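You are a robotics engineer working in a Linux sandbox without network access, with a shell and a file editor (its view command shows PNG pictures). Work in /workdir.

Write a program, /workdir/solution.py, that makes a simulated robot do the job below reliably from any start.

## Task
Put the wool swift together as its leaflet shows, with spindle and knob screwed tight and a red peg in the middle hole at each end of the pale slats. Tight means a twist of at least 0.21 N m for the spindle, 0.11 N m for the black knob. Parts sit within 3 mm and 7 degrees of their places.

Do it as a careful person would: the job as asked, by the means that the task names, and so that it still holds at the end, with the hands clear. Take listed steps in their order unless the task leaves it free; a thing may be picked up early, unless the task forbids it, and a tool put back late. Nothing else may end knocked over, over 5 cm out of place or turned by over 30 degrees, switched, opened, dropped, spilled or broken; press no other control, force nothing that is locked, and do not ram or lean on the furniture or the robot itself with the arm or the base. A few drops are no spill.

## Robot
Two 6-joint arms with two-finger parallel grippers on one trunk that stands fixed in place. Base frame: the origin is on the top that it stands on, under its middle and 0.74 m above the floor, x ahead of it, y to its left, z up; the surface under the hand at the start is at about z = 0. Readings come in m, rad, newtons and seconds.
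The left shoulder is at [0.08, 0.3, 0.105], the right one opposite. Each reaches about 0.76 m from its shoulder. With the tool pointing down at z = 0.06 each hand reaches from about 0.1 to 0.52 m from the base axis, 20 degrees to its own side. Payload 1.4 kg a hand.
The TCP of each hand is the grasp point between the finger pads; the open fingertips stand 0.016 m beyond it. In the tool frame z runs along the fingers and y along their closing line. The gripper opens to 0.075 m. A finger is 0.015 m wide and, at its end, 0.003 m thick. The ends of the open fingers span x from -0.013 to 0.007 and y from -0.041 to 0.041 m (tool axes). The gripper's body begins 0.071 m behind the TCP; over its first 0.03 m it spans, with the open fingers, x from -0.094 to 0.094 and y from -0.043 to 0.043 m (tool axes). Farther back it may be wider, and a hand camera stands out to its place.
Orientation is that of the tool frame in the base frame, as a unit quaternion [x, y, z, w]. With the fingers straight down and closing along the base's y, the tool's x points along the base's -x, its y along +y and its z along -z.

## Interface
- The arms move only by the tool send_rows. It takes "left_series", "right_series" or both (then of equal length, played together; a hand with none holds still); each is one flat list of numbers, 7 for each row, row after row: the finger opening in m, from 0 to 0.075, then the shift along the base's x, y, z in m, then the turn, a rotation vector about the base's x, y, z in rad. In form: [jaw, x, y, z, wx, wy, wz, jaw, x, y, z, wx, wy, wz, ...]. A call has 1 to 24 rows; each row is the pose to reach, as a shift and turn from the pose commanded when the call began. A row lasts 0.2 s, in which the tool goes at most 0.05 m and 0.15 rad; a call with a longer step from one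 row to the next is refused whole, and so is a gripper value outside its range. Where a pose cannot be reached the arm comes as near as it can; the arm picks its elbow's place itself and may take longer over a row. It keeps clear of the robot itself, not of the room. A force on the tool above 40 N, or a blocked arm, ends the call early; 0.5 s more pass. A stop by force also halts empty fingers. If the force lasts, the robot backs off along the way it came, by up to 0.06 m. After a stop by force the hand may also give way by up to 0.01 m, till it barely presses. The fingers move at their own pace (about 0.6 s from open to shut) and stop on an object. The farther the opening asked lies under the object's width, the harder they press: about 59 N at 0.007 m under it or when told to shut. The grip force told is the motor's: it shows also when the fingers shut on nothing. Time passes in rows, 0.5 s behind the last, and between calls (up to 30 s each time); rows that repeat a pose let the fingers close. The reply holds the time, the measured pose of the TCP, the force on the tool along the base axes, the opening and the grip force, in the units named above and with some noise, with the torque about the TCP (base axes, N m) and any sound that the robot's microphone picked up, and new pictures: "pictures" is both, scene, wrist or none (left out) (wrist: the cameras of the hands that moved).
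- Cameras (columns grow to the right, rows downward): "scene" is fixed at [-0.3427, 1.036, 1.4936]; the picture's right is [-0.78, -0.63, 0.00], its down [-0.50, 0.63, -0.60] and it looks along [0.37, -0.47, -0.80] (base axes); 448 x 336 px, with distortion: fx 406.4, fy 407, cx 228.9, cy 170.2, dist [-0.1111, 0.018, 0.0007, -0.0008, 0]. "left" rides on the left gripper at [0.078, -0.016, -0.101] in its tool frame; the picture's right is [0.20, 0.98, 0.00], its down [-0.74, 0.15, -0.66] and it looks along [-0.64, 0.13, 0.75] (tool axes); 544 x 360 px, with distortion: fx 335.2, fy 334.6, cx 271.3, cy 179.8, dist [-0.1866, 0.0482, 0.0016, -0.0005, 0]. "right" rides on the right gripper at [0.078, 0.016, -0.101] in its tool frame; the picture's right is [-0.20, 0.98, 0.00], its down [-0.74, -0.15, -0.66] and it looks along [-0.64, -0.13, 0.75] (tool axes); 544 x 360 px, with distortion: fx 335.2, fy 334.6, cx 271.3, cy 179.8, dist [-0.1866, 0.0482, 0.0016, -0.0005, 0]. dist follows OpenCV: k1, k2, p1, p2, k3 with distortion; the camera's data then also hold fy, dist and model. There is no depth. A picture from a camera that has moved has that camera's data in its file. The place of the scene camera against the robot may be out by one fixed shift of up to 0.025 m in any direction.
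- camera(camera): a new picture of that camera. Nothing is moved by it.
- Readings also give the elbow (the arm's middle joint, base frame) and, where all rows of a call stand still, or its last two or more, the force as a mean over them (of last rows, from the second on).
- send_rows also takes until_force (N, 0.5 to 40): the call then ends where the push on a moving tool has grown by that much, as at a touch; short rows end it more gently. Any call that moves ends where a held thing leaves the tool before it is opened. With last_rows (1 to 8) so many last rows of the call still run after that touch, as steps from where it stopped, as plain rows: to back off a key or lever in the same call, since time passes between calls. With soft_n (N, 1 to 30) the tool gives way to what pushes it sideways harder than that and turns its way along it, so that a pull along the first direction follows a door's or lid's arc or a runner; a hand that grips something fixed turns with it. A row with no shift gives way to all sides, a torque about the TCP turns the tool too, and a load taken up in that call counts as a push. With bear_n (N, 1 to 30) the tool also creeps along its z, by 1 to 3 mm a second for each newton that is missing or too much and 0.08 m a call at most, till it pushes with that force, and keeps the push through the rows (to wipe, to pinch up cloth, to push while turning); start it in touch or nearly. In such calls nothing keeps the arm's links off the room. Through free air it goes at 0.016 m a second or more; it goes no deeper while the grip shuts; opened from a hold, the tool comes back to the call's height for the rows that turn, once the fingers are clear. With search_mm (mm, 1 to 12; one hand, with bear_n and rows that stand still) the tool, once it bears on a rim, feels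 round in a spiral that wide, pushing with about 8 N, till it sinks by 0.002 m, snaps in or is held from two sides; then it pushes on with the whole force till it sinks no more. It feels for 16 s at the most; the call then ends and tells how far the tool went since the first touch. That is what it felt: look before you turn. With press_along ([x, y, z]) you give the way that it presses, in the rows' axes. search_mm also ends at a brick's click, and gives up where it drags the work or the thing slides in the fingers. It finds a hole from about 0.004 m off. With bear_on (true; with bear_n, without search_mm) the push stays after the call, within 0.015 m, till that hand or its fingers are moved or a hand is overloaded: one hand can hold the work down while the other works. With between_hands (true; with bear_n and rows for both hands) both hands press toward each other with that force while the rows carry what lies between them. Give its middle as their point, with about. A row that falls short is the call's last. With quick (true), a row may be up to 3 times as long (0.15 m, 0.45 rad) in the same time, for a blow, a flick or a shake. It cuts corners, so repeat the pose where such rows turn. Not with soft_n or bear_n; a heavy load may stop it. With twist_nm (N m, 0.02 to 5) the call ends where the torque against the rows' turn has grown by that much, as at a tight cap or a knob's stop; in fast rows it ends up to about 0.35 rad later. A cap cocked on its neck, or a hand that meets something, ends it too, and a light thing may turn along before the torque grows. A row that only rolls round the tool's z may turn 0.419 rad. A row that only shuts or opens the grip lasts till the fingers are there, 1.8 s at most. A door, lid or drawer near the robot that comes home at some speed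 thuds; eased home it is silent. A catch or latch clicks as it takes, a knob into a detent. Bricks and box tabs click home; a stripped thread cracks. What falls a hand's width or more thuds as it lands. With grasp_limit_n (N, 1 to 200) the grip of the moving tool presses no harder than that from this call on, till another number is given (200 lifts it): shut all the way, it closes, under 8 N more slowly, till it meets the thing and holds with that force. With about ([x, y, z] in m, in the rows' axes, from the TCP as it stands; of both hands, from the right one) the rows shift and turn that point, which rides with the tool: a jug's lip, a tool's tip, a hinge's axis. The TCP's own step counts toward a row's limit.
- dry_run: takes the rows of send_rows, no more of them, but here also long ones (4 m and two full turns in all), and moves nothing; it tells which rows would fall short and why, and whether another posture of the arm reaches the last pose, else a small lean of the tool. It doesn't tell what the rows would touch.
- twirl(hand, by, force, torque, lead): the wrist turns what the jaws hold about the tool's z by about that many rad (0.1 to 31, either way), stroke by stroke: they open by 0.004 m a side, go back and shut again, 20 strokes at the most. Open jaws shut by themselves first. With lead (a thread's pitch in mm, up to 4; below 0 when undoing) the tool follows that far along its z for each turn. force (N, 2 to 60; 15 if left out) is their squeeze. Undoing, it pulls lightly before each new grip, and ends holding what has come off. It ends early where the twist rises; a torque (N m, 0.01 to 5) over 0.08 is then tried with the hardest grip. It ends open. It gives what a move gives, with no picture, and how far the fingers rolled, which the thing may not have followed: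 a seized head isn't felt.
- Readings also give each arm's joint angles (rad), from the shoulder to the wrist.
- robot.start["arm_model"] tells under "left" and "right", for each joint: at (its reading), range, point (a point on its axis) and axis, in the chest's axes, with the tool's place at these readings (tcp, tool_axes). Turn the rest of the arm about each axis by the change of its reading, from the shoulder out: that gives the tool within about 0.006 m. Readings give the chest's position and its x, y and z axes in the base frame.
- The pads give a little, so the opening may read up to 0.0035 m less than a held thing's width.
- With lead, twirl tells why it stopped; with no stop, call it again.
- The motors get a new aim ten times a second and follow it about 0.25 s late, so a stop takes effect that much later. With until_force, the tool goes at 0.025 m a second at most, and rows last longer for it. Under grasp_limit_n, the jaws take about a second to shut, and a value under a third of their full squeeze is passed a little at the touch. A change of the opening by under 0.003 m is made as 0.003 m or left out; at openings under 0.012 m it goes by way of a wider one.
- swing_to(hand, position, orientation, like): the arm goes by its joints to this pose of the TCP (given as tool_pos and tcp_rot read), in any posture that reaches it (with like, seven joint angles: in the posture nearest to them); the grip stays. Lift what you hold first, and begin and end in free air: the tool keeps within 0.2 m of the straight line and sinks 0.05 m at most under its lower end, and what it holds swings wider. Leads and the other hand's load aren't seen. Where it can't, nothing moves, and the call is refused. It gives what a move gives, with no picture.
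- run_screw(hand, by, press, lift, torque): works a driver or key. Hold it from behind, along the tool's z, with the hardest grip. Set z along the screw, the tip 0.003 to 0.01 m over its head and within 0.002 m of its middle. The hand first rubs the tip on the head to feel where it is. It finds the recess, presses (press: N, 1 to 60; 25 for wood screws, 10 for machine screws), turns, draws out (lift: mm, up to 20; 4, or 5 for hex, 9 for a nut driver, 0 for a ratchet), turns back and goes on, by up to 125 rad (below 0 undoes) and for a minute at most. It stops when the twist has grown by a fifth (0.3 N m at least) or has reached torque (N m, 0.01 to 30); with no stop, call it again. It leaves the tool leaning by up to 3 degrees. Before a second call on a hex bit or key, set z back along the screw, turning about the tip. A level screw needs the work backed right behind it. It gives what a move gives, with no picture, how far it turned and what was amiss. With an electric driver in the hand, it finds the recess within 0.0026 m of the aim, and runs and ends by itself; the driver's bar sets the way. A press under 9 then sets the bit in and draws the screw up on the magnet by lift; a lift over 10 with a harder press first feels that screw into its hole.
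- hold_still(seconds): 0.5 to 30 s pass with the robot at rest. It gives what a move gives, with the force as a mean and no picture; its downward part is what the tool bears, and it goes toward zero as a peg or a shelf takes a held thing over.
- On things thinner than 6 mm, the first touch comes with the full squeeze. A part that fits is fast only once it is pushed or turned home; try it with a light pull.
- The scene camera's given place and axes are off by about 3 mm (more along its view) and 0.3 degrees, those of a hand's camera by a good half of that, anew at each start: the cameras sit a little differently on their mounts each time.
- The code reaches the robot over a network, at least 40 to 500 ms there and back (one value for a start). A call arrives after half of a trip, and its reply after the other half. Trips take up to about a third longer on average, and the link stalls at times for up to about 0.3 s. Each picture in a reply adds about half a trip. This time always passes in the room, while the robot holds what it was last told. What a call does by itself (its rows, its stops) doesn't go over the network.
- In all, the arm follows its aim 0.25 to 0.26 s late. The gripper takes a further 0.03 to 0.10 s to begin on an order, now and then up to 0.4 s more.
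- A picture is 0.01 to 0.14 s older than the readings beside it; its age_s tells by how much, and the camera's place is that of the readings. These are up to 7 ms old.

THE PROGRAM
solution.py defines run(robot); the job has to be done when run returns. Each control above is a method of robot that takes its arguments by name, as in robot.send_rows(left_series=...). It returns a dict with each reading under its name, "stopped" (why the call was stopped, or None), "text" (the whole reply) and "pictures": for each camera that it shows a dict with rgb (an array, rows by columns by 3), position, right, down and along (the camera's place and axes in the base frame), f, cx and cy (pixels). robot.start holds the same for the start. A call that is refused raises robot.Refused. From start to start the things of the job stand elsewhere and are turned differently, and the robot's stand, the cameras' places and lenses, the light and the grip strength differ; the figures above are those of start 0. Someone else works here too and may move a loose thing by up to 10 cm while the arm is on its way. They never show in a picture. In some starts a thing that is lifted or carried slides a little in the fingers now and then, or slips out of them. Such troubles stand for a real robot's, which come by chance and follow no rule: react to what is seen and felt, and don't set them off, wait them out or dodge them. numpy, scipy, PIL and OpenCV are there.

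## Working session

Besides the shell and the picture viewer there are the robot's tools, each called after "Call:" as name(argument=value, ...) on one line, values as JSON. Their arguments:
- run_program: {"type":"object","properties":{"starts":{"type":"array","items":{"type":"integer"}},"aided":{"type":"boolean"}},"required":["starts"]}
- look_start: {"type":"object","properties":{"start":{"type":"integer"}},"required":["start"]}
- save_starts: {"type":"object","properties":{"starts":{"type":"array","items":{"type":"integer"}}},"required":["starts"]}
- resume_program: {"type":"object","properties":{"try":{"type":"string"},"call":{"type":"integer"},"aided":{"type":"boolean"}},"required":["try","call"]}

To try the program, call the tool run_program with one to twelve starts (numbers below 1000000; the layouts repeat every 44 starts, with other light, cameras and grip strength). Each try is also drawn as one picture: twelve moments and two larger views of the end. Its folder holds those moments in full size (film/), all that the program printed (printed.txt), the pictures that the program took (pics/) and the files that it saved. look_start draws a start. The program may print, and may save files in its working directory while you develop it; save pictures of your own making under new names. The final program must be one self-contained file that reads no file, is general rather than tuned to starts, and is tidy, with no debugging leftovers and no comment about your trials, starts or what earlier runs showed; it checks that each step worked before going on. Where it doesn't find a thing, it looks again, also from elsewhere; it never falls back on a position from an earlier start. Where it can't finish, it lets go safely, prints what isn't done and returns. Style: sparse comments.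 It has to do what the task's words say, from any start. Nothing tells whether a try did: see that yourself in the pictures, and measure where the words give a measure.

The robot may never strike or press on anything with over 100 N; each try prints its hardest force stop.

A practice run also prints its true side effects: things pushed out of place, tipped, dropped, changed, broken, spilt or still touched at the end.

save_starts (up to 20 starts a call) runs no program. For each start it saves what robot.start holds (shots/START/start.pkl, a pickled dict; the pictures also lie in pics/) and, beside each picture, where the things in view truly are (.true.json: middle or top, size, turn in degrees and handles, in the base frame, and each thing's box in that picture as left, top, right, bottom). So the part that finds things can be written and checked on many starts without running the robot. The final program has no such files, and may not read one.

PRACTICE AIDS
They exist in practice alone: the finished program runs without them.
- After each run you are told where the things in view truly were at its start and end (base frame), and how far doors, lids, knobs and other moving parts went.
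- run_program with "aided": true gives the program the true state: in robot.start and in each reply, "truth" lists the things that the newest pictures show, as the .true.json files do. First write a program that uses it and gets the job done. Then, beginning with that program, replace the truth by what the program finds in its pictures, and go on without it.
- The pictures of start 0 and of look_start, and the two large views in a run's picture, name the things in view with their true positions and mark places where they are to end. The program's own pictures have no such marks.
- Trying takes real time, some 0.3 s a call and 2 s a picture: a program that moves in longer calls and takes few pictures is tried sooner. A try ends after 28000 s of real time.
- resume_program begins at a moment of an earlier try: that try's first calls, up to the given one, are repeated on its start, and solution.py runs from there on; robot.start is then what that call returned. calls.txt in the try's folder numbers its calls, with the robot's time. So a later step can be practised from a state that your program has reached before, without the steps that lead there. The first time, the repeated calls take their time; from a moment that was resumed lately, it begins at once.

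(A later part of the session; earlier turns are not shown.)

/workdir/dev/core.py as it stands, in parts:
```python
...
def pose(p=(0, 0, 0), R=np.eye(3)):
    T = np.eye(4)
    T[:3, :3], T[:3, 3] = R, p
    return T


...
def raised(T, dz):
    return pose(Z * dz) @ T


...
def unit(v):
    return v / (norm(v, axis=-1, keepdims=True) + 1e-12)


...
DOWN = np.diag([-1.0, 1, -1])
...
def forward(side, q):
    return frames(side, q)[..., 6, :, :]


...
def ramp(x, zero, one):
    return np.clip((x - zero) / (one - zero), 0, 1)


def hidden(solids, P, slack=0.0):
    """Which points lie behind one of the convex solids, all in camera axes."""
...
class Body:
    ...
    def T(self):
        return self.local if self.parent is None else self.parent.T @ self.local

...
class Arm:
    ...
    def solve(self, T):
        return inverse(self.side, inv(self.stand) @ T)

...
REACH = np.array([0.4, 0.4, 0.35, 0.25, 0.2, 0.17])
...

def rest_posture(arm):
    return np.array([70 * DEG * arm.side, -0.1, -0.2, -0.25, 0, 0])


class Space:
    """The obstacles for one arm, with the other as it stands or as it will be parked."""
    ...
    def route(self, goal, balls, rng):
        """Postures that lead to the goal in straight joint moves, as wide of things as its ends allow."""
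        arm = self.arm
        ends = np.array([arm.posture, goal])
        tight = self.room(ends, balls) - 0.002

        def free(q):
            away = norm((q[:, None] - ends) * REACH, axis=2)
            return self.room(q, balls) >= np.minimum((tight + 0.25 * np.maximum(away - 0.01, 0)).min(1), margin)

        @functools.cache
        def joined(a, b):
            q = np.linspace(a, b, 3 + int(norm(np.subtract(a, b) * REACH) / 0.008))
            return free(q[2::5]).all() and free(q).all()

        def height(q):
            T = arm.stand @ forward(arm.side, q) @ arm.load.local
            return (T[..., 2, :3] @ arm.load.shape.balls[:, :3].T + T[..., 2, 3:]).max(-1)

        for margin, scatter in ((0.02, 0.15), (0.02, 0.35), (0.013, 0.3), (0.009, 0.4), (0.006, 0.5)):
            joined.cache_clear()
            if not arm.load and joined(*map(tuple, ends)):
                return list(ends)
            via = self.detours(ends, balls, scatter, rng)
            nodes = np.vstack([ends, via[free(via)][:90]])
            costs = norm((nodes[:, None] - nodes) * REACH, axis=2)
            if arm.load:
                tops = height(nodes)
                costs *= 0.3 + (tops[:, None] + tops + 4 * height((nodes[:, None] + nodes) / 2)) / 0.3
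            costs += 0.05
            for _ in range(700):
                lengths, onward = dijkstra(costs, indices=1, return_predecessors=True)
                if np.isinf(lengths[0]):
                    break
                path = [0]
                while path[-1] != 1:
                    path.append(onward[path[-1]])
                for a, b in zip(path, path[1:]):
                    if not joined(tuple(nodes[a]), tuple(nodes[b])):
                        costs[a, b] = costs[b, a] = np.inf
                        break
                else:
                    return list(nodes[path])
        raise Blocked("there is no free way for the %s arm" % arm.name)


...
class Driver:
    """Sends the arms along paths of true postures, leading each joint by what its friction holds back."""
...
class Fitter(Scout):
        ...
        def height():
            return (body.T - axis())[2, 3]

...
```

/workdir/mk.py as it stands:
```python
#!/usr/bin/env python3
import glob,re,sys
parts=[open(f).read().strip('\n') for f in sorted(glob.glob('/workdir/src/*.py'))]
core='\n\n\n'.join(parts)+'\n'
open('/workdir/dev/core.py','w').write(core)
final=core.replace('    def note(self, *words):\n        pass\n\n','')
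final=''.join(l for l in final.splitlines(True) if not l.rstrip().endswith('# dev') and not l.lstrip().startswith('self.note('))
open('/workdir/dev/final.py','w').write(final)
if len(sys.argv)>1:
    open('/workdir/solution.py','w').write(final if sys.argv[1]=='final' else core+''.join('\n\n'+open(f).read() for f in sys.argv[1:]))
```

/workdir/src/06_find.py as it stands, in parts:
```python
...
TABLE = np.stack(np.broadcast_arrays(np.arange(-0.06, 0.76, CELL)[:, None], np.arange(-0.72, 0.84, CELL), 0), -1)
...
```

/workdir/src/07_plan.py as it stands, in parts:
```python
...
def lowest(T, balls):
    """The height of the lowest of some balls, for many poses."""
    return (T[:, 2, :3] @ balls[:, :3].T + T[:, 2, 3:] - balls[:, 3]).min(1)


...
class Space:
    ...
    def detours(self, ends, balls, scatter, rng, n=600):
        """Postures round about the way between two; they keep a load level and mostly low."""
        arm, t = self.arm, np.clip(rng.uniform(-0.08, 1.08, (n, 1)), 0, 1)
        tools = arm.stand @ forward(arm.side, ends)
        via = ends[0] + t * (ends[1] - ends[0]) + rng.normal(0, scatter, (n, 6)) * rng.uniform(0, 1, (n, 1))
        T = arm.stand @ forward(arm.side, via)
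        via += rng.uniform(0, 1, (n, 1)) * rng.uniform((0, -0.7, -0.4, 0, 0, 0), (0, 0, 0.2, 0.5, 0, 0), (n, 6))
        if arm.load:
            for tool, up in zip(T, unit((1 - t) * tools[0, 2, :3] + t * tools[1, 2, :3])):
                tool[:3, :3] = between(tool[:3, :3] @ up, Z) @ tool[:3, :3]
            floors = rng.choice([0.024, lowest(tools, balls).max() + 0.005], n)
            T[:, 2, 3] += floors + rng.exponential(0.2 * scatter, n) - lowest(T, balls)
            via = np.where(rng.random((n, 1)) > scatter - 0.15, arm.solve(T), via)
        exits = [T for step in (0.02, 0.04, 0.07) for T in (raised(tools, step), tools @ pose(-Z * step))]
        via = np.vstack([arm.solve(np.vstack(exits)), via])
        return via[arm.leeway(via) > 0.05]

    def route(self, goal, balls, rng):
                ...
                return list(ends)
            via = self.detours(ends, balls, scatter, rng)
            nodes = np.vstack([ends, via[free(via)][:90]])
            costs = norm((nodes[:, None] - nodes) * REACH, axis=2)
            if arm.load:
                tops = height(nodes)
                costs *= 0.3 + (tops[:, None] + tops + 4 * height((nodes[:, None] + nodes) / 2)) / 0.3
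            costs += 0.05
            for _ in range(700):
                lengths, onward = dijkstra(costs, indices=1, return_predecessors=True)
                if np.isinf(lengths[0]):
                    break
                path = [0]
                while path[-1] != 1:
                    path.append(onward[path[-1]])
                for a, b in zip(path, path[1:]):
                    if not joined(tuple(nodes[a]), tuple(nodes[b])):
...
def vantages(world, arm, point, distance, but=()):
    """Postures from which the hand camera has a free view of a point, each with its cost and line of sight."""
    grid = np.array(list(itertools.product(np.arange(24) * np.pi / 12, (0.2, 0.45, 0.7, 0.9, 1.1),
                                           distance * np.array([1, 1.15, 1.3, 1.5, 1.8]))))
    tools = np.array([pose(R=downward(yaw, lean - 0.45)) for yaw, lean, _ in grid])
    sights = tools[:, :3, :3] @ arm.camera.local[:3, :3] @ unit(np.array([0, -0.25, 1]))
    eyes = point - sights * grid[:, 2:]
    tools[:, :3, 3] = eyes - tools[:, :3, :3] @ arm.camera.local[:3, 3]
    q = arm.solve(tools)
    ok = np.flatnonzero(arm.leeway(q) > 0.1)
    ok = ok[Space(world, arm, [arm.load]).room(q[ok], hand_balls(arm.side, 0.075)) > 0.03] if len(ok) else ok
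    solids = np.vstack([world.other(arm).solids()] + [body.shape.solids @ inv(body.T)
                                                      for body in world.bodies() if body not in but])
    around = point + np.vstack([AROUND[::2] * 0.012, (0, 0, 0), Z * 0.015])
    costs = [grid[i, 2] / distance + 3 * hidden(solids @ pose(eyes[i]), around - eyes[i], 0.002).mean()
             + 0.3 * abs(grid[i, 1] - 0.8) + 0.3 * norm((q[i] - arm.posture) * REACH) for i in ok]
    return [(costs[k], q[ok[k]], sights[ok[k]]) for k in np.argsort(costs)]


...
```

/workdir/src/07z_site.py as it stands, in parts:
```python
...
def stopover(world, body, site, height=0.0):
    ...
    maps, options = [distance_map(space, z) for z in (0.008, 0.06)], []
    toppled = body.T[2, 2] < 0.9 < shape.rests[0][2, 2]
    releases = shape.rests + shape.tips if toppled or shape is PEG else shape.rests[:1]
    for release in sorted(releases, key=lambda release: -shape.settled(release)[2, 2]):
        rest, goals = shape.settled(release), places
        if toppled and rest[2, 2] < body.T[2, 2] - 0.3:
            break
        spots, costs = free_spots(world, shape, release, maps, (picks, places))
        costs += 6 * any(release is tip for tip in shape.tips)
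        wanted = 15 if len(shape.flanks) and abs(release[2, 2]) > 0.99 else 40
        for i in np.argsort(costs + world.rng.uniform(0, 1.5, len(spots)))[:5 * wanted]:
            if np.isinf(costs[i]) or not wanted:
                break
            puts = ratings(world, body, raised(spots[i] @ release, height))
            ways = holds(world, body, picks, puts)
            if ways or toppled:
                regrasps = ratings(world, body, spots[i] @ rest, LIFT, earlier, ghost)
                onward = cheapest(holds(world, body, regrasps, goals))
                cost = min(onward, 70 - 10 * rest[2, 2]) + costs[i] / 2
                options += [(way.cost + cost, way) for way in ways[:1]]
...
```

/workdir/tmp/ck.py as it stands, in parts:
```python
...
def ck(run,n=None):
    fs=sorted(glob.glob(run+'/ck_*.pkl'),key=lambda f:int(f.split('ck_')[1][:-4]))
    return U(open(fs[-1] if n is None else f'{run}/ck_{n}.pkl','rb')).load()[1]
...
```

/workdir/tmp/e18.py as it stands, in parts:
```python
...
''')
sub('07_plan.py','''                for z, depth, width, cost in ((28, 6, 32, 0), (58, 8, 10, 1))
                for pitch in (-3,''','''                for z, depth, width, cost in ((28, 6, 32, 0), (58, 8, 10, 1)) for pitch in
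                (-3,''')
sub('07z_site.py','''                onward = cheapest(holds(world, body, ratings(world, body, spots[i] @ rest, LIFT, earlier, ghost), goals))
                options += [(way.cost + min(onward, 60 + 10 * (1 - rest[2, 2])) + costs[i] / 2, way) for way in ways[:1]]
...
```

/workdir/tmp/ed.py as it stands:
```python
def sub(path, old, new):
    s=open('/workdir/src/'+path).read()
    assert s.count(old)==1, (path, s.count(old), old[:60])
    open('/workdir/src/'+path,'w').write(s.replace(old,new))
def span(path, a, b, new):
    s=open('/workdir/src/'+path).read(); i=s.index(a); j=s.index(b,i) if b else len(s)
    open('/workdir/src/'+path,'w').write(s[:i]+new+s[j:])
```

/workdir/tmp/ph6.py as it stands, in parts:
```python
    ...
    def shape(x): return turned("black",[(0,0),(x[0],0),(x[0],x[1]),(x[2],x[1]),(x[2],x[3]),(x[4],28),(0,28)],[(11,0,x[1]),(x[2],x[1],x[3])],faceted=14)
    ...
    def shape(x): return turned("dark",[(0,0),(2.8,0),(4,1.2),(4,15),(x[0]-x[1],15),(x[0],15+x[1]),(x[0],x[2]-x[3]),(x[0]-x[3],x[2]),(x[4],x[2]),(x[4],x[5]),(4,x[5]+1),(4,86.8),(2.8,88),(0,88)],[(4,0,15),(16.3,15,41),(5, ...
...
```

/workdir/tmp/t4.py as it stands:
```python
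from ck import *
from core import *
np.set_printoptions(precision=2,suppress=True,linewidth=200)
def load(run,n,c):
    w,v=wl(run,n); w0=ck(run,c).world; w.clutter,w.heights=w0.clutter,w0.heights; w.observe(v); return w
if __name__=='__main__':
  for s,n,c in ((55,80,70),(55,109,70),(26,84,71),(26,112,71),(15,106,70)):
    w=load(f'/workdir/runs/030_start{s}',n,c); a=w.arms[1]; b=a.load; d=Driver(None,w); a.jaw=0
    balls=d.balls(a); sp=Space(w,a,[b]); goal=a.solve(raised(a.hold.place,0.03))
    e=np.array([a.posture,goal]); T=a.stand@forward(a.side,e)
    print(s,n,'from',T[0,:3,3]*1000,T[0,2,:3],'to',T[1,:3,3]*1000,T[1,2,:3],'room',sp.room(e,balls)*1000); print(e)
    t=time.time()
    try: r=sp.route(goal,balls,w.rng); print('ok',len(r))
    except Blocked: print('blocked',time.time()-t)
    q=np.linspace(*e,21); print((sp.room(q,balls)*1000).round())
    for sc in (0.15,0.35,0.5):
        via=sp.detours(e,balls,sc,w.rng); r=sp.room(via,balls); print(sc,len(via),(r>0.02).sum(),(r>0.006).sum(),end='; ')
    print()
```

```bash
cd /workdir && cat > tmp/e1.py <<'EOF'
from ed import *
span('07_plan.py','        @functools.cache\n        def joined','        def height(q):','''        @functools.cache
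        def snag(a, b):
            q = np.linspace(a, b, 3 + int(norm(np.subtract(a, b) * REACH) / 0.008))
            for some in (q[2::5], q):
                stuck = some[~free(some)]
                if len(stuck):
                    return stuck[len(stuck) // 2]

''')
sub('07_plan.py','''            joined.cache_clear()
            if not arm.load and joined(*map(tuple, ends)):''','''            snag.cache_clear()
            if not arm.load and snag(*map(tuple, ends)) is None:''')
sub('07_plan.py','''                    if not joined(tuple(nodes[a]), tuple(nodes[b])):
                        costs[a, b] = costs[b, a] = np.inf
''','''                    stuck = snag(tuple(nodes[a]), tuple(nodes[b]))
                    if stuck is not None:
                        costs *= 1 + PEN * ramp(passing(((nodes - stuck) * REACH)[:, :ND]), RAD, 0)
                        costs[a, b] = costs[b, a] = np.inf
''')
sub('07_plan.py','''def rest_posture(arm):''','''PEN, ND, RAD = 0.5, 4, 0.06
def passing(points):
    """How near the straight way between each two points comes to the origin."""
    start, way = points[:, None], points - points[:, None]
    share = np.clip(-(start * way).sum(2) / ((way * way).sum(2) + 1e-12), 0, 1)
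    return norm(start + share[..., None] * way, axis=2)


def rest_posture(arm):''')
EOF
cd tmp && python3 e1.py && ../mk.py && cat > t7.py <<'EOF'
from t4 import *
import core
cases=[]
for s,n,c in ((55,80,70),(55,109,70),(26,84,71),(26,112,71),(15,106,70)):
    w=load(f'/workdir/runs/030_start{s}',n,c); a=w.arms[1]; b=a.load; d=Driver(None,w); a.jaw=0
    cases.append((Space(w,a,[b]),a.solve(raised(a.hold.place,0.03)),d.balls(a),a))
cnt=[0]
_d=core.dijkstra
def dj(*a,**k): cnt[0]+=1; return _d(*a,**k)
core.dijkstra=dj
for P in eval(sys.argv[1]):
    core.PEN,core.ND,core.RAD=P; out=[]
    for sp,goal,balls,a in cases:
        for seed in range(2):
            cnt[0]=0; t=time.time()
            try:
                r=sp.route(goal,balls,np.random.default_rng(seed))
                q=np.vstack([np.linspace(x,y,20) for x,y in zip(r,r[1:])]); T=a.stand@forward(a.side,q)
                out.append(f'{cnt[0]}/{time.time()-t:.1f}s/z{T[:,2,3].max()*1000:.0f}/n{len(r)}')
            except Blocked: out.append('X')
    print(P,' '.join(out),flush=True)
EOF
OMP_NUM_THREADS=1 python3 t7.py "[(0.5,4,0.06),(0.5,3,0.06),(0.2,3,0.06),(0.5,6,0.1),(1,4,0.04)]"
```

```text
(0.5, 4, 0.06) 802/4.4s/z338/n5 876/4.7s/z299/n6 827/5.0s/z337/n5 883/5.1s/z267/n6 776/4.1s/z180/n6 749/2.8s/z145/n6 854/3.9s/z352/n6 823/4.8s/z284/n5 819/4.3s/z209/n7 826/4.5s/z253/n7
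(0.5, 3, 0.06) 775/4.3s/z338/n5 781/4.3s/z299/n6 781/4.8s/z337/n6 788/4.7s/z216/n5 769/4.4s/z329/n6 733/3.8s/z149/n6 788/3.5s/z352/n6 777/3.9s/z254/n8 779/4.2s/z209/n8 771/4.2s/z253/n7
(0.2, 3, 0.06) 815/3.5s/z338/n5 861/3.9s/z299/n6 835/3.2s/z337/n4 867/3.9s/z216/n5 847/3.6s/z329/n6 750/3.9s/z159/n5 848/5.0s/z352/n6 837/5.0s/z254/n8 810/4.4s/z209/n7 828/4.0s/z253/n7
(0.5, 6, 0.1) 796/3.6s/z338/n6 913/5.1s/z299/n6 777/4.9s/z337/n5 784/4.4s/z267/n7 771/4.6s/z180/n6 738/4.6s/z221/n6 800/5.0s/z352/n7 781/4.8s/z284/n5 791/4.3s/z209/n8 782/4.5s/z253/n9
(1, 4, 0.04) 861/4.7s/z338/n4 995/5.1s/z299/n5 888/4.5s/z337/n6 905/4.7s/z236/n5 792/4.7s/z180/n7 768/4.7s/z149/n6 929/4.0s/z352/n6 868/5.2s/z284/n4 880/4.1s/z330/n6 879/3.5s/z253/n7
```

```bash
cd /workdir/tmp && cat > e2.py <<'EOF'
from ed import *
sub('07_plan.py','floors = rng.choice([0.024, lowest(tools, balls).max() + 0.005], n)','floors = rng.choice([0.024, lowest(tools, balls).max() + 0.005, 0.1], n, p=(0.45, 0.4, 0.15))')
sub('07_plan.py','for _ in range(700):','for _ in range(400):')
EOF
python3 e2.py && ../mk.py && OMP_NUM_THREADS=1 python3 t7.py "[(0.5,4,0.06),(0.2,3,0.06),(0.1,4,0.06)]"
```

```text
(0.5, 4, 0.06) 909/4.2s/z334/n5 485/2.9s/z274/n6 123/1.0s/z265/n5 509/2.5s/z301/n6 489/2.0s/z205/n6 450/2.0s/z142/n5 568/2.5s/z224/n6 523/2.3s/z320/n7 99/0.4s/z302/n7 534/1.8s/z318/n7
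(0.2, 3, 0.06) 910/2.9s/z334/n5 499/1.7s/z274/n6 253/1.0s/z265/n5 515/1.9s/z301/n6 520/1.9s/z319/n5 465/1.8s/z142/n5 552/2.3s/z269/n6 517/2.8s/z320/n7 139/0.8s/z302/n7 544/2.9s/z318/n7
(0.1, 4, 0.06) 1097/5.4s/z334/n5 604/3.1s/z274/n6 355/2.0s/z265/n6 688/4.0s/z301/n6 638/3.7s/z205/n6 525/3.2s/z142/n5 756/4.2s/z220/n4 704/3.0s/z320/n7 300/1.2s/z302/n7 777/3.9s/z318/n7
```

```bash
cd /workdir/tmp && cat t5.py; grep -n "def survey_clutter" -A48 ../src/06_find.py; cat > t8.py <<'EOF'
from t4 import *
ims=[]
for s,c in ((55,70),(26,71),(15,70)):
    h=ck(f'/workdir/runs/030_start{s}',c).world.heights
    print(h.shape,h.max())
    im=cv2.applyColorMap((np.clip(h/0.25,0,1)*255).astype(np.uint8),cv2.COLORMAP_JET)[::-1,::-1]
    ims.append(cv2.resize(im,None,fx=4,fy=4,interpolation=cv2.INTER_NEAREST))
cv2.imwrite('/workdir/tmp/a.png',np.vstack(ims))
print(TABLE[0,0],TABLE[-1,-1])
EOF
python3 t8.py
```

```text
from t4 import *
ims=[]
for s,c in ((55,70),(26,71),(15,70)):
    w=ck(f'/workdir/runs/030_start{s}',c).world
    im=cv2.applyColorMap((w.heights/0.2*255).astype(np.uint8),cv2.COLORMAP_JET)
    im=cv2.resize(im,None,fx=4,fy=4,interpolation=cv2.INTER_NEAREST)
    def px(p): return int((p[1]+0.72)/0.002),int((p[0]+0.06)/0.002)
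    for b in w.bodies():
        for p in apply(b.T,b.shape.balls[:,:3]): cv2.circle(im,px(p),2,(255,255,255),-1)
    for side in (1,-1): cv2.circle(im,px(foot(side)),30,(0,255,0),1)
    ims.append(im[::-1,::-1])
cv2.imwrite('a.png',cv2.resize(np.vstack(ims),None,fx=0.8,fy=0.8))
174:def survey_clutter(world, views):
175-    """How high other things stand on the table: the space that no view sees the table through."""
176-    floor = TABLE[::2, ::2]
177-    heights = np.zeros(floor.shape[:2])
178-    i, j = np.indices(heights.shape).reshape(2, -1)
179-    for z in np.arange(CELL, 0.2, 2 * CELL):
180-        foreign = np.zeros(len(i))
181-        for view in views:
182-            if len(i):
183-                P = apply(inv(view.T), floor[i, j] + Z * z)
184-                u = view.pixels(P)[None]
185-                seen = view.shows(P) & (lookup(view.open, u / 4)[0] > 0.9)
186-                keep = ~seen | (lookup(view.colour("table"), u)[0] < 0.5)
187-                i, j, foreign, seen, P = i[keep], j[keep], foreign[keep], seen[keep], P[keep]
188-                foreign[seen] += ~hidden(world.hiders(view) - (0, 0, 0, 0.008), P[seen] * 2)
189-        i, j = i[foreign > 0], j[foreign > 0]
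190-        heights[i, j] = z
191-    return heights
192-
193-
194-def find_pegs(world, views):
195-    """Finds which way round the block lies, and the pegs and spindle that stand in it."""
196-    ways = [world.block.T @ flat(0, 0, yaw) for yaw in (0, np.pi)]
197-    world.block.local = max(ways, key=lambda T: sum(vet(world, PEG, [T @ hole], views)[0] for hole in BLOCK_PEGS[2:]))
198-    for peg, hole in zip(world.pegs, BLOCK_PEGS):
199-        peg.reset(world.block, hole, spread(0.4, 1))
200-
201-
202-def find_all(world, views):
203-    """Finds the things group by group; each group tells better where the cameras were for the next."""
204-    find(world, [world.leaflet], views)
205-    doubt, seen = world.P.copy(), {view: {world.leaflet: None} for view in views}
206-    for bodies in ([world.block], [world.base, world.cross], [world.lower, world.upper]):
207-        find(world, bodies, views)
208-        if world.block in bodies and world.block.known:
209-            find_pegs(world, views)
210-        world.reconcile(seen, 2)
211-    # Large corrections leave the filter too sure of itself.
212-    world.P = 0.99 * world.P + 0.01 * doubt
213-    world.reconcile({view: {} for view in views}, 1)
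214-    find_fitted(world, world.spindle, [(world.block, BLOCK_SPINDLE)], views)
215-    for bodies in ([world.spindle], world.discs, [world.knob]):
216-        find(world, bodies, views)
(103, 195) 0.196
(103, 195) 0.196
(103, 195) 0.196
[-0.06 -0.72  0.  ] [0.76 0.84 0.  ]
```

View /workdir/tmp/a.png

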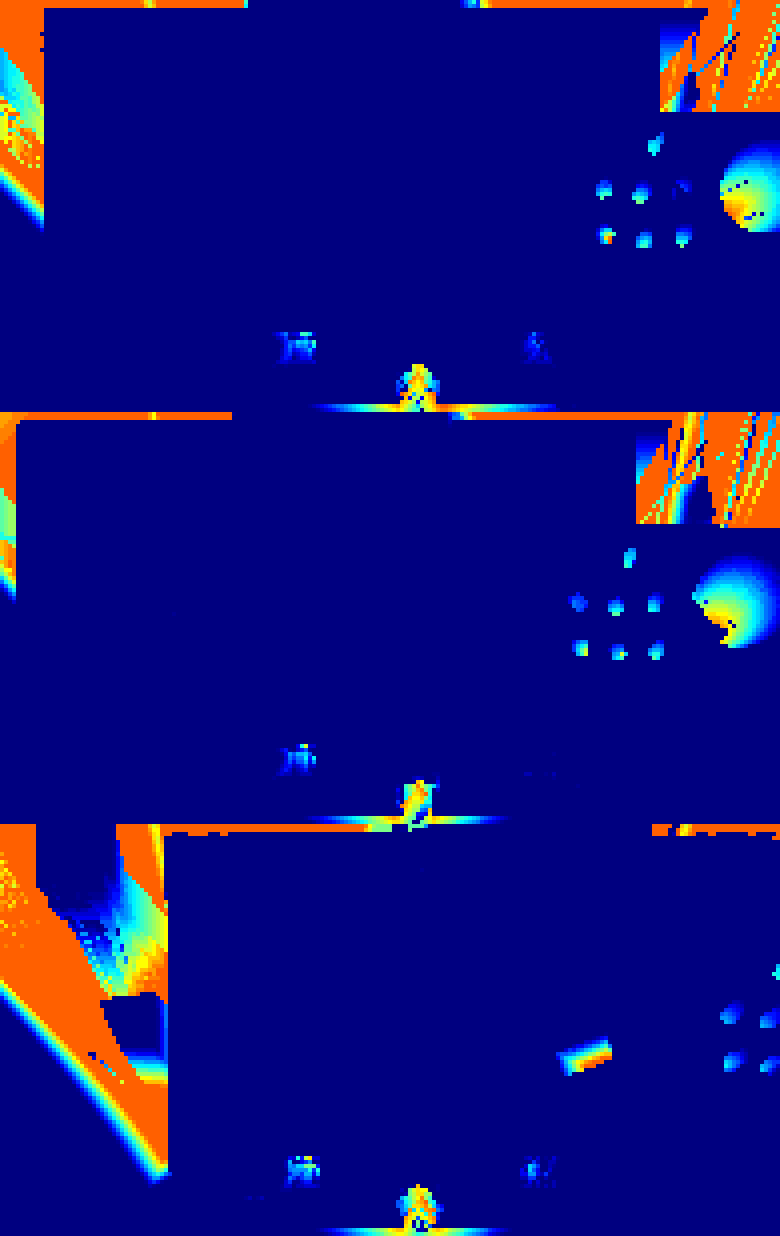

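```bash
cd /workdir/tmp && cat > e3.py <<'EOF'
from ed import *
sub('07_plan.py','PEN, ND, RAD = 0.5, 4, 0.06\n','')
sub('07_plan.py','costs *= 1 + PEN * ramp(passing(((nodes - stuck) * REACH)[:, :ND]), RAD, 0)','costs *= 1 + 0.5 * ramp(passing(((nodes - stuck) * REACH)[:, :4]), 0.06, 0)')
sub('07z_site.py','''        costs += 6 * any(release is tip for tip in shape.tips)
''','''        costs += 6 * any(release is tip for tip in shape.tips)
        costs += 4 * sum(norm((spots - end)[:, :2, 3], axis=1) for end in (body.T, poses[body]))
        costs -= 4 * norm((body.T - poses[body])[:2, 3])
''')
EOF
python3 e3.py; cat ../src/01_math.py; sed -n 1,110p ../src/04_vision.py
```

```text
"""Assembles the wool swift. Lengths are in m, poses are 4 x 4 matrices in the base frame."""
import contextlib
import copy
import functools
import itertools
from collections import namedtuple

import cv2
import numpy as np
from numpy.linalg import norm
from scipy import ndimage
from scipy.linalg import block_diag
from scipy.sparse.csgraph import dijkstra
from scipy.spatial import ConvexHull
from scipy.spatial.transform import Rotation

X, Y, Z = np.eye(3)
MM = 0.001
DEG = np.pi / 180


class Trouble(Exception):
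    """A step could not be done as planned."""


class Blocked(Trouble):
    """There is no free way to a pose."""


class Stopped(Trouble):
    """A move ended before its goal."""


# ---------------------------------------------------------------- geometry

def turn(v):
    return cv2.Rodrigues(np.array(v, float))[0]


def rotvec(R):
    return Rotation.from_matrix(R).as_rotvec()


def pose(p=(0, 0, 0), R=np.eye(3)):
    T = np.eye(4)
    T[:3, :3], T[:3, 3] = R, p
    return T


def flat(x, y, yaw=0.0, z=0.0):
    return pose((x, y, z), turn(Z * yaw))


def inv(T):
    return pose(-T[:3, :3].T @ T[:3, 3], T[:3, :3].T)


def apply(T, P):
    return np.asarray(P) @ T[:3, :3].T + T[:3, 3]


def twist(v):
    return pose(v[:3], turn(v[3:]))


def untwist(T):
    return np.r_[T[:3, 3], rotvec(T[:3, :3])]


def adjoint(T):
    A = np.zeros((6, 6))
    A[:3, :3] = A[3:, 3:] = T[:3, :3]
    A[:3, 3:] = np.cross(T[:3, 3], T[:3, :3].T).T
    return A


def raised(T, dz):
    return pose(Z * dz) @ T


def displaced(T, before):
    return norm((T - before)[:3, 3]) > 0.015 or norm((T - before)[:3, 0]) > 0.2


def about(axis, angles, lead=0.0):
    """Turns about the z of a frame, rising by lead for each radian."""
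    return axis @ np.array([flat(0, 0, angle, angle * lead) for angle in angles]) @ inv(axis)


def heading(T, axis=0):
    return np.arctan2(T[1, axis], T[0, axis])


def wrap(a, period=2 * np.pi):
    return (a + period / 2) % period - period / 2


def clockwise(start, T):
    """How far a pose has turned clockwise, up to three quarters of a turn."""
    return wrap(heading(start) - heading(T) - 1.5) + 1.5


def unit(v):
    return v / (norm(v, axis=-1, keepdims=True) + 1e-12)


def between(a, b):
    """The shortest rotation that takes direction a to b."""
    w = np.cross(a, b)
    return turn(unit(w) * np.arctan2(norm(w), a @ b))


def spread(shift, angle):
    """Standard deviations of a pose, given in mm and degrees."""
    return np.r_[np.ones(3) * shift * MM, np.ones(3) * angle * DEG]

# ---------------------------------------------------------------- pictures

# Warmth, greenness and lightness against the table's: where each begins, holds and ends.
COLOURS = {
    "table": [(-0.3, -0.15, 0.14, 0.26), (-0.07, -0.04, 0.04, 0.07), (-1.0, -0.75, 8, 9)],
    "pale": [(0.35, 0.55, 1.2, 1.5), (-0.05, -0.01, 0.12, 0.2), (-9, -8, 8, 9)],
    "dark": [(0.25, 0.42, 1.1, 1.3), (-0.2, -0.14, -0.04, -0.01), (-9, -8, 0, 0.3)],
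    "red": [(0.5, 0.7, 8, 9), (-9, -8, -0.19, -0.12), (-9, -8, 8, 9)],
    "white": [(0.1, 0.19, 0.48, 0.6), (-0.12, -0.07, 0.05, 0.1), (-0.45, -0.1, 8, 9)],
    "black": [(-0.3, -0.1, 0.35, 0.5), (-0.12, -0.07, 0.05, 0.1), (-9, -8, -0.7, -0.4)],
}


def ramp(x, zero, one):
    return np.clip((x - zero) / (one - zero), 0, 1)


def hidden(solids, P, slack=0.0):
    """Which points lie behind one of the convex solids, all in camera axes."""
    if not len(solids) or not len(P):
        return np.zeros(len(P), bool)
    rate = (solids[..., :3] @ P.T).astype(np.float32)
    t = -solids[..., 3:].astype(np.float32) / np.where(abs(rate) < 1e-9, 1e-9, rate)
    enter, leave = np.where(rate < 0, t, 0).max(1), np.where(rate < 0, 1, t).min(1)
    return ((np.minimum(leave, 1) - np.maximum(enter, 0)) * norm(P, axis=1) > slack).any(0)


def lookup(image, u, mode=cv2.INTER_LINEAR):
    u = u.astype(np.float32)
    return cv2.remap(image, u[..., 0], u[..., 1], mode, borderMode=cv2.BORDER_REPLICATE)


class View:
    """A picture with its lens, its edges by direction, and its colours as judged against the table."""

    def __init__(self, picture):
        self.rgb = picture["rgb"]
        self.f = np.array([picture["f"], picture.get("fy", picture["f"])])
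        self.c = np.array([picture["cx"], picture["cy"]])
        self.k = np.array(picture.get("dist", np.zeros(5)), float)
        self.size = np.array(self.rgb.shape[1::-1])
        axes = np.array([picture["right"], picture["down"], picture["along"]]).T
        self.given = pose(picture["position"], Rotation.from_matrix(axes).as_matrix())

    def pixels(self, P):
        z = np.maximum(P[..., 2], 1e-4)
        x, y, k = P[..., 0] / z, P[..., 1] / z, self.k
        r = np.minimum(x * x + y * y, 3)
        g = 1 + r * (k[0] + r * (k[1] + r * k[4]))
        return np.stack([x * g + 2 * k[2] * x * y + k[3] * (r + 2 * x * x),
                         y * g + k[2] * (r + 2 * y * y) + 2 * k[3] * x * y], -1) * self.f + self.c

    def rays(self, u):
        K = np.array([(self.f[0], 0, self.c[0]), (0, self.f[1], self.c[1]), (0, 0, 1)])
        flat_rays = cv2.undistortPoints(np.array(u, float).reshape(-1, 1, 2), K, self.k)[:, 0]
        return np.c_[flat_rays, np.ones(len(flat_rays))]

    def shows(self, P, margin=3):
        u = self.pixels(P)
        return (P[..., 2] > 0.03) & ((u > margin) & (u < self.size - 1 - margin)).all(-1)

    def develop(self, camera, solids, usual=None):
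        """Works out edges and colours; the table is the bluest on its plane, or what is like its usual tone."""
        L = np.log(cv2.GaussianBlur(self.rgb, (0, 0), 0.8).astype(np.float32) + 8)
        L = L @ np.array([(1, -0.5, 1 / 3), (0, 1, 1 / 3), (-1, -0.5, 1 / 3)], np.float32)
        u = np.mgrid[0:self.size[0]:4, 0:self.size[1]:4].T
        self.open = 1 - hidden(self.hand, self.rays(u)).reshape(u.shape[:2]).astype(np.float32)
        self.open = cv2.erode(self.open, np.ones((3, 3)))
        u = u[1::3, 1::3].reshape(-1, 2)
        rays = self.rays(u)
        P = rays * (camera[2, 3] / np.maximum(-rays @ camera[2, :3], 1e-3))[:, None]
        spot = apply(camera, P)
        clear = (abs(spot[:, 0] - 0.28) < 0.33) & (abs(spot[:, 1]) < 0.65) & ~hidden(solids, P)
        tones = L[u[:, 1], u[:, 0]][clear if clear.sum() > 30 else slice(None)]
        tones = tones[tones[:, 2] >= np.percentile(tones[:, 2], 15)]
        if usual is None:
            tones = tones[tones[:, 0] <= np.percentile(tones[:, 0], 60)]
        else:
            tones = np.vstack([tones[(abs(tones - usual) < (0.08, 0.04, 0.6)).all(1)]] + [usual] * 25)
        self.table = np.median(tones, 0)
        self.tones = L - self.table
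        self.image = self.rgb.astype(np.float32) * (140 / np.exp(self.table[2]))
        self.colours = {}
        smooth = cv2.GaussianBlur(self.image, (0, 0), 1.2)
        gx, gy = cv2.Sobel(smooth, -1, 1, 0) / 8, cv2.Sobel(smooth, -1, 0, 1) / 8
        xx, xy, yy = (cv2.transform(g, np.ones((1, 3))) for g in (gx * gx, gx * gy, gy * gy))
        maps = []
        for a in np.arange(8) * np.pi / 8:
            along = np.maximum(xx * np.cos(a) ** 2 + xy * np.sin(2 * a) + yy * np.sin(a) ** 2, 0)
            excess = np.sqrt(along) - np.sqrt(np.maximum(xx + yy - along, 0))
            maps.append(cv2.GaussianBlur(ramp(excess, 1, 9).astype(np.float32), (0, 0), 1.3))
        self.directed = (np.array(maps) * 255).astype(np.uint8)

    def colour(self, name):
        if name not in self.colours:
            self.colours[name] = np.prod([ramp(tone, *limits[:2]) * ramp(tone, *limits[:1:-1]) for tone, limits
                                          in zip(cv2.split(self.tones), COLOURS[name])], 0)
        return self.colours[name]

    def edginess(self, u, directions):
        """For each row of pixels, how well they lie on edges of the given directions."""
        x, y = np.clip(np.round(u), 0, self.size - 1).astype(int).transpose(2, 0, 1)
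        return self.directed[directions, y, x].mean(1) / 255

    def nearest_edges(self, u, n, reach):
        """Offset and strength of the clearest edge across each point, along its normal n."""
        s = np.arange(-reach - 1, reach + 1.1, 0.5)
        along = u[:, None] + n[:, None] * s[:, None]
        profile = sum(lookup(self.image, along + n[:, None, ::-1] * (o, -o), cv2.INTER_CUBIC)
                      for o in (-1, 0, 1)) / 3
```

```bash
cd /workdir/tmp && cat > e4.py <<'EOF'
from ed import *
span('07_plan.py','    grid = np.array(list(itertools.product(np.arange(24) * np.pi / 12, (0.2','    q = arm.solve(tools)\n    ok = np.flatnonzero','''    yaws, leans, rolls, ranges = np.array(list(itertools.product(
        np.arange(24) * np.pi / 12, (0.2, 0.45, 0.7, 0.9, 1.1, 1.3), np.arange(-3, 4) * 0.7,
        (1, 1.15, 1.3, 1.5, 1.8, 2.1)))).T
    ahead = arm.camera.local[:3, :3] @ unit(np.array([0, -0.25, 1]))
    R = Rotation.from_euler("yz", np.c_[0.45 - leans, yaws]).as_matrix() @ DOWN
    R = R @ Rotation.from_rotvec(np.outer(rolls, ahead)).as_matrix()
    sights, tools = R @ ahead, np.tile(np.eye(4), (len(R), 1, 1))
    eyes = point - sights * distance * ranges[:, None]
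    tools[:, :3, :3], tools[:, :3, 3] = R, eyes - R @ arm.camera.local[:3, 3]
''')
sub('07_plan.py','''    costs = [grid[i, 2] / distance + 3 * hidden(solids @ pose(eyes[i]), around - eyes[i], 0.002).mean()
             + 0.3 * abs(grid[i, 1] - 0.8) + 0.3 * norm((q[i] - arm.posture) * REACH) for i in ok]
''','''    costs = (ranges + 0.3 * (abs(leans - 0.8) + abs(rolls) + norm((q - arm.posture) * REACH, axis=1)))[ok]
    costs += [3 * hidden(solids @ pose(eyes[i]), around - eyes[i], 0.002).mean() for i in ok]
''')
EOF
python3 e4.py; ../mk.py; cat > t6.py <<'EOF'
from t4 import *
def diag(w,arm,mouth,but):
    t=time.time(); o=vantages(w,arm,mouth,0.26,but); print(len(o),f'{time.time()-t:.2f}s')
    for c,q,s in o[:4]:
        T=arm.stand@forward(arm.side,q)@arm.camera.local
        print('  ',round(c,2),q,s,round(norm(T[:3,3]-mouth),3),'right',T[:3,0])
if __name__=='__main__':
    w=load('/workdir/runs/030_start60',114,69)
    diag(w,w.arms[0],w.base.T[:3,3]+Z*0.02,[w.base,w.cross,w.spindle])
    for n in map(int,sys.argv[1:]):
        w=load('/workdir/runs/030_start69',n,70)
        print(w.base.T[:3,3],[a.load and a.load.name for a in w.arms],[a.T[:3,3] for a in w.arms])
        a=next(a for a in w.arms if not a.load)
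        diag(w,a,w.base.T[:3,3]+Z*0.011,[w.base,w.cross,w.spindle])
EOF
ls ../runs/030_start69/ck_*; cd ..; ./dbg 030_start69 "DONE base" 170 | head -60
```

```text
../runs/030_start69/ck_1019.pkl
../runs/030_start69/ck_1152.pkl
../runs/030_start69/ck_1174.pkl
../runs/030_start69/ck_1203.pkl
../runs/030_start69/ck_1233.pkl
../runs/030_start69/ck_1261.pkl
../runs/030_start69/ck_27.pkl
../runs/030_start69/ck_46.pkl
../runs/030_start69/ck_779.pkl
../runs/030_start69/ck_894.pkl
../runs/030_start69/ck_918.pkl
../runs/030_start69/ck_960.pkl
../runs/030_start69/ck_990.pkl
46 DONE base slat
46 bas[234,51,0] cro[354,394,1] low[295,466,0] upp[461,573,0] spi[352,-111,16] kno[175,-193,0] dis[373,-53,0] dis[185,-68,0] peg[438,-195,10] peg[439,-135,10] peg[495,-19
46 fetch cross slat 0.7564 inf
46 hold left [55. 0. 18.5] 0.0 0.054
48 v93 l low:153,0.83,0.7,16 upp:141,0.75,1.0,7
48 flip cross slat [0.98 0.87]
50 v94 l low:127,0.80,0.7,27 upp:109,0.74,1.0,0
51 settle [-1.51 -0.78 -0.33]
52 settle [ 0.02 -0.81 -0.35]
53 grip 0.0337 0.034
57 v96 l !dis:109,0.18,0.4,1 Mbas:41,0.92,0.9,1
59 v97 l !Mdis:109,0.87,0.8,23
59 seen left [-0.55 -0.18 16.16] [0.3 0.25 0.79]
59 align 0 5.47 [-1.4 1.46 0.68] 23
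60 align 1 7.62 [-0.5 2.93 0.86] 21
61 align 2 1.48 [-0.17 0.23 0.11] 21
62 align 3 4.72 [ 1.8 0.91 -0.13] 20
63 align 4 1.84 [ 0.73 0.22 -0.08] 20
64 align 5 2.77 [ 1.17 0.26 -0.16] 20
65 align 6 2.1 [ 0.84 -0.02 -0.16] 21
66 align 7 1.81 [ 0.58 -0.29 -0.18] 21
67 align 8 1.71 [ 0.55 -0.26 -0.16] 21
69 v98 l !Mdis:109,0.94,0.8,30
69 seen left [-0.61 -2.5 14.98] [0.27 0.23 0.72]
69 align 9 2.5 [-0.23 -0.69 -0.11] 22
71 entry [0.47 0.03 6.98] [-0.4 2.2 -0.3]
72 sink [-0.17 -1.12 5.38] [ 2.8 -3.8 0.8]
73 wiggle [ 0.66 -0.1 4.79] [-2.7 3.2 -1.3]
74 sink [ 1.31 -0.16 3.88] [-0.2 -2.2 5.4]
75 wiggle [0.91 0.38 5.19] [-2.3 3. 0.4]
76 sink [1.01 0.12 4.39] [ 1.2 -0.8 4.4]
77 v99 l !dis:87,0.47,0.5,7
77 seen left [-0.54 -1.52 4.59] [0.35 0.24 0.83]
80 v100 l !Mdis:102,0.83,0.8,30
80 seen left [-0.37 -1.03 15.42] [0.35 0.34 0.86]
80 align 0 2.89 [-0.76 0.7 0.35] 22
81 align 1 2.57 [-0.63 0.65 0.31] 24
82 align 2 2.42 [-0.33 -0.62 -0.07] 24
83 align 3 1.13 [0.32 0.34 0.04] 24
84 entry [0.85 1.71 4.37] [-2. 2.1 0.4]
85 sink [ 0.34 -0.27 5.79] [ 2.4 -4.8 2.8]
86 wiggle [-0.01 -0.31 4.69] [-2.2 4.5 -1. ]
87 sink [ 0.41 -0.57 3.97] [ 3.6 -5.1 4.9]
88 wiggle [-0.16 -0.34 3.48] [-2.1 3.7 0.1]
89 sink [ 0.41 -0.16 2.78] [ 1.4 -2.5 6.5]
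90 v101 l !dis:81,0.53,0.5,6
90 seen left [-0.62 -1.06 4.46] [0.38 0.28 0.83]
93 seen left [ 1.83 1.34 16.32] [0.35 0.51 0.77]
93 align 0 9.79 [-0.15 3.9 1.02] 23
94 align 1 9.03 [0.31 3.63 0.85] 21
95 align 2 9.29 [0.47 3.73 0.84] 22
96 align 3 4.74 [0.41 1.93 0.41] 21
97 align 4 11.04 [ 0.06 -4.12 -1.04] 21
98 align 5 11.33 [-0.02 -4.24 -1.05] 20
99 align 6 9.67 [ 1.7 -3.18 -1.15] 20
100 align 7 7.09 [ 2.14 -1.6 -0.84] 21
101 align 8 5.48 [ 1.61 -1.31 -0.66] 21
102 align 9 3.98 [ 1.39 -0.65 -0.45] 21
104 entry [0.95 0.53 5.18] [-1.1 2.4 0.2]
105 sink [0.37 0.75 6.53] [ 3.5 -3.7 1.5]
```

```bash
cd /workdir/tmp && ls ../runs/030_start69/w00[5-9]* | head -5; sed -i "s/w=load('\/workdir\/runs\/030_start69',n,70)/w=load('\/workdir\/runs\/030_start69',n,46)/" t6.py && OMP_NUM_THREADS=1 python3 t6.py 57 69; cd ..; ./vw 030_start69 2 0.7 98 99 100 101
```

```text
../runs/030_start69/w0050.gz
../runs/030_start69/w0055.gz
../runs/030_start69/w0057.gz
../runs/030_start69/w0059.gz
../runs/030_start69/w0069.gz
5 0.03s
   1.63 [ 0.34 -0.29  0.73 -0.34 -0.84 -1.69] [ 0.34 -0.91 -0.25] 0.338 right [ 0.91  0.38 -0.15]
   1.99 [ 0.32  0.34  0.51 -0.31 -1.09  1.7 ] [-0.31 -0.73 -0.61] 0.299 right [-0.59 -0.35  0.73]
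   2.13 [ 0.31  0.11  0.42 -0.24 -0.97  1.81] [-0.25 -0.61 -0.75] 0.338 right [-0.66 -0.46  0.59]
   2.14 [ 0.51  0.04  0.75 -0.37 -1.12  1.84] [-0.11 -0.79 -0.61] 0.338 right [-0.48 -0.49  0.73]
[ 0.23  0.06 -0.  ] ['cross slat', None] [array([ 0.27, -0.  ,  0.04]), array([ 0.17, -0.58,  0.27])]
7 0.05s
   2.07 [ 1.3  -0.7   0.62 -0.57 -0.04 -1.07] [ 0.62  0.49 -0.61] 0.39 right [-0.08  0.81  0.57]
   2.08 [ 1.53 -0.52  0.49 -0.37 -0.41  0.42] [ 0.29  0.74 -0.61] 0.39 right [-0.9  -0.01 -0.44]
   2.35 [ 1.98 -0.56  0.74 -0.38 -0.85  0.57] [ 0.29  0.74 -0.61] 0.39 right [-0.47 -0.44 -0.76]
   2.41 [ 1.7  -0.75  0.41 -0.26 -0.28 -1.4 ] [ 0.62  0.49 -0.61] 0.468 right [-0.08  0.81  0.57]
[0.23 0.06 0.  ] ['cross slat', None] [array([0.26, 0.  , 0.03]), array([ 0.17, -0.58,  0.28])]
8 0.04s
   2.05 [-0.03  0.09  0.57 -0.15  0.94  1.36] [ 0.09  0.96 -0.25] 0.39 right [-0.64  0.25  0.73]
   2.07 [ 1.29 -0.7   0.62 -0.57 -0.04 -1.07] [ 0.62  0.49 -0.61] 0.39 right [-0.08  0.81  0.57]
   2.41 [ 1.7  -0.75  0.41 -0.26 -0.28 -1.4 ] [ 0.62  0.49 -0.61] 0.468 right [-0.08  0.81  0.57]
   2.83 [ 1.53 -0.52  0.49 -0.37 -0.41  0.42] [ 0.29  0.74 -0.61] 0.39 right [-0.9  -0.01 -0.44]
```

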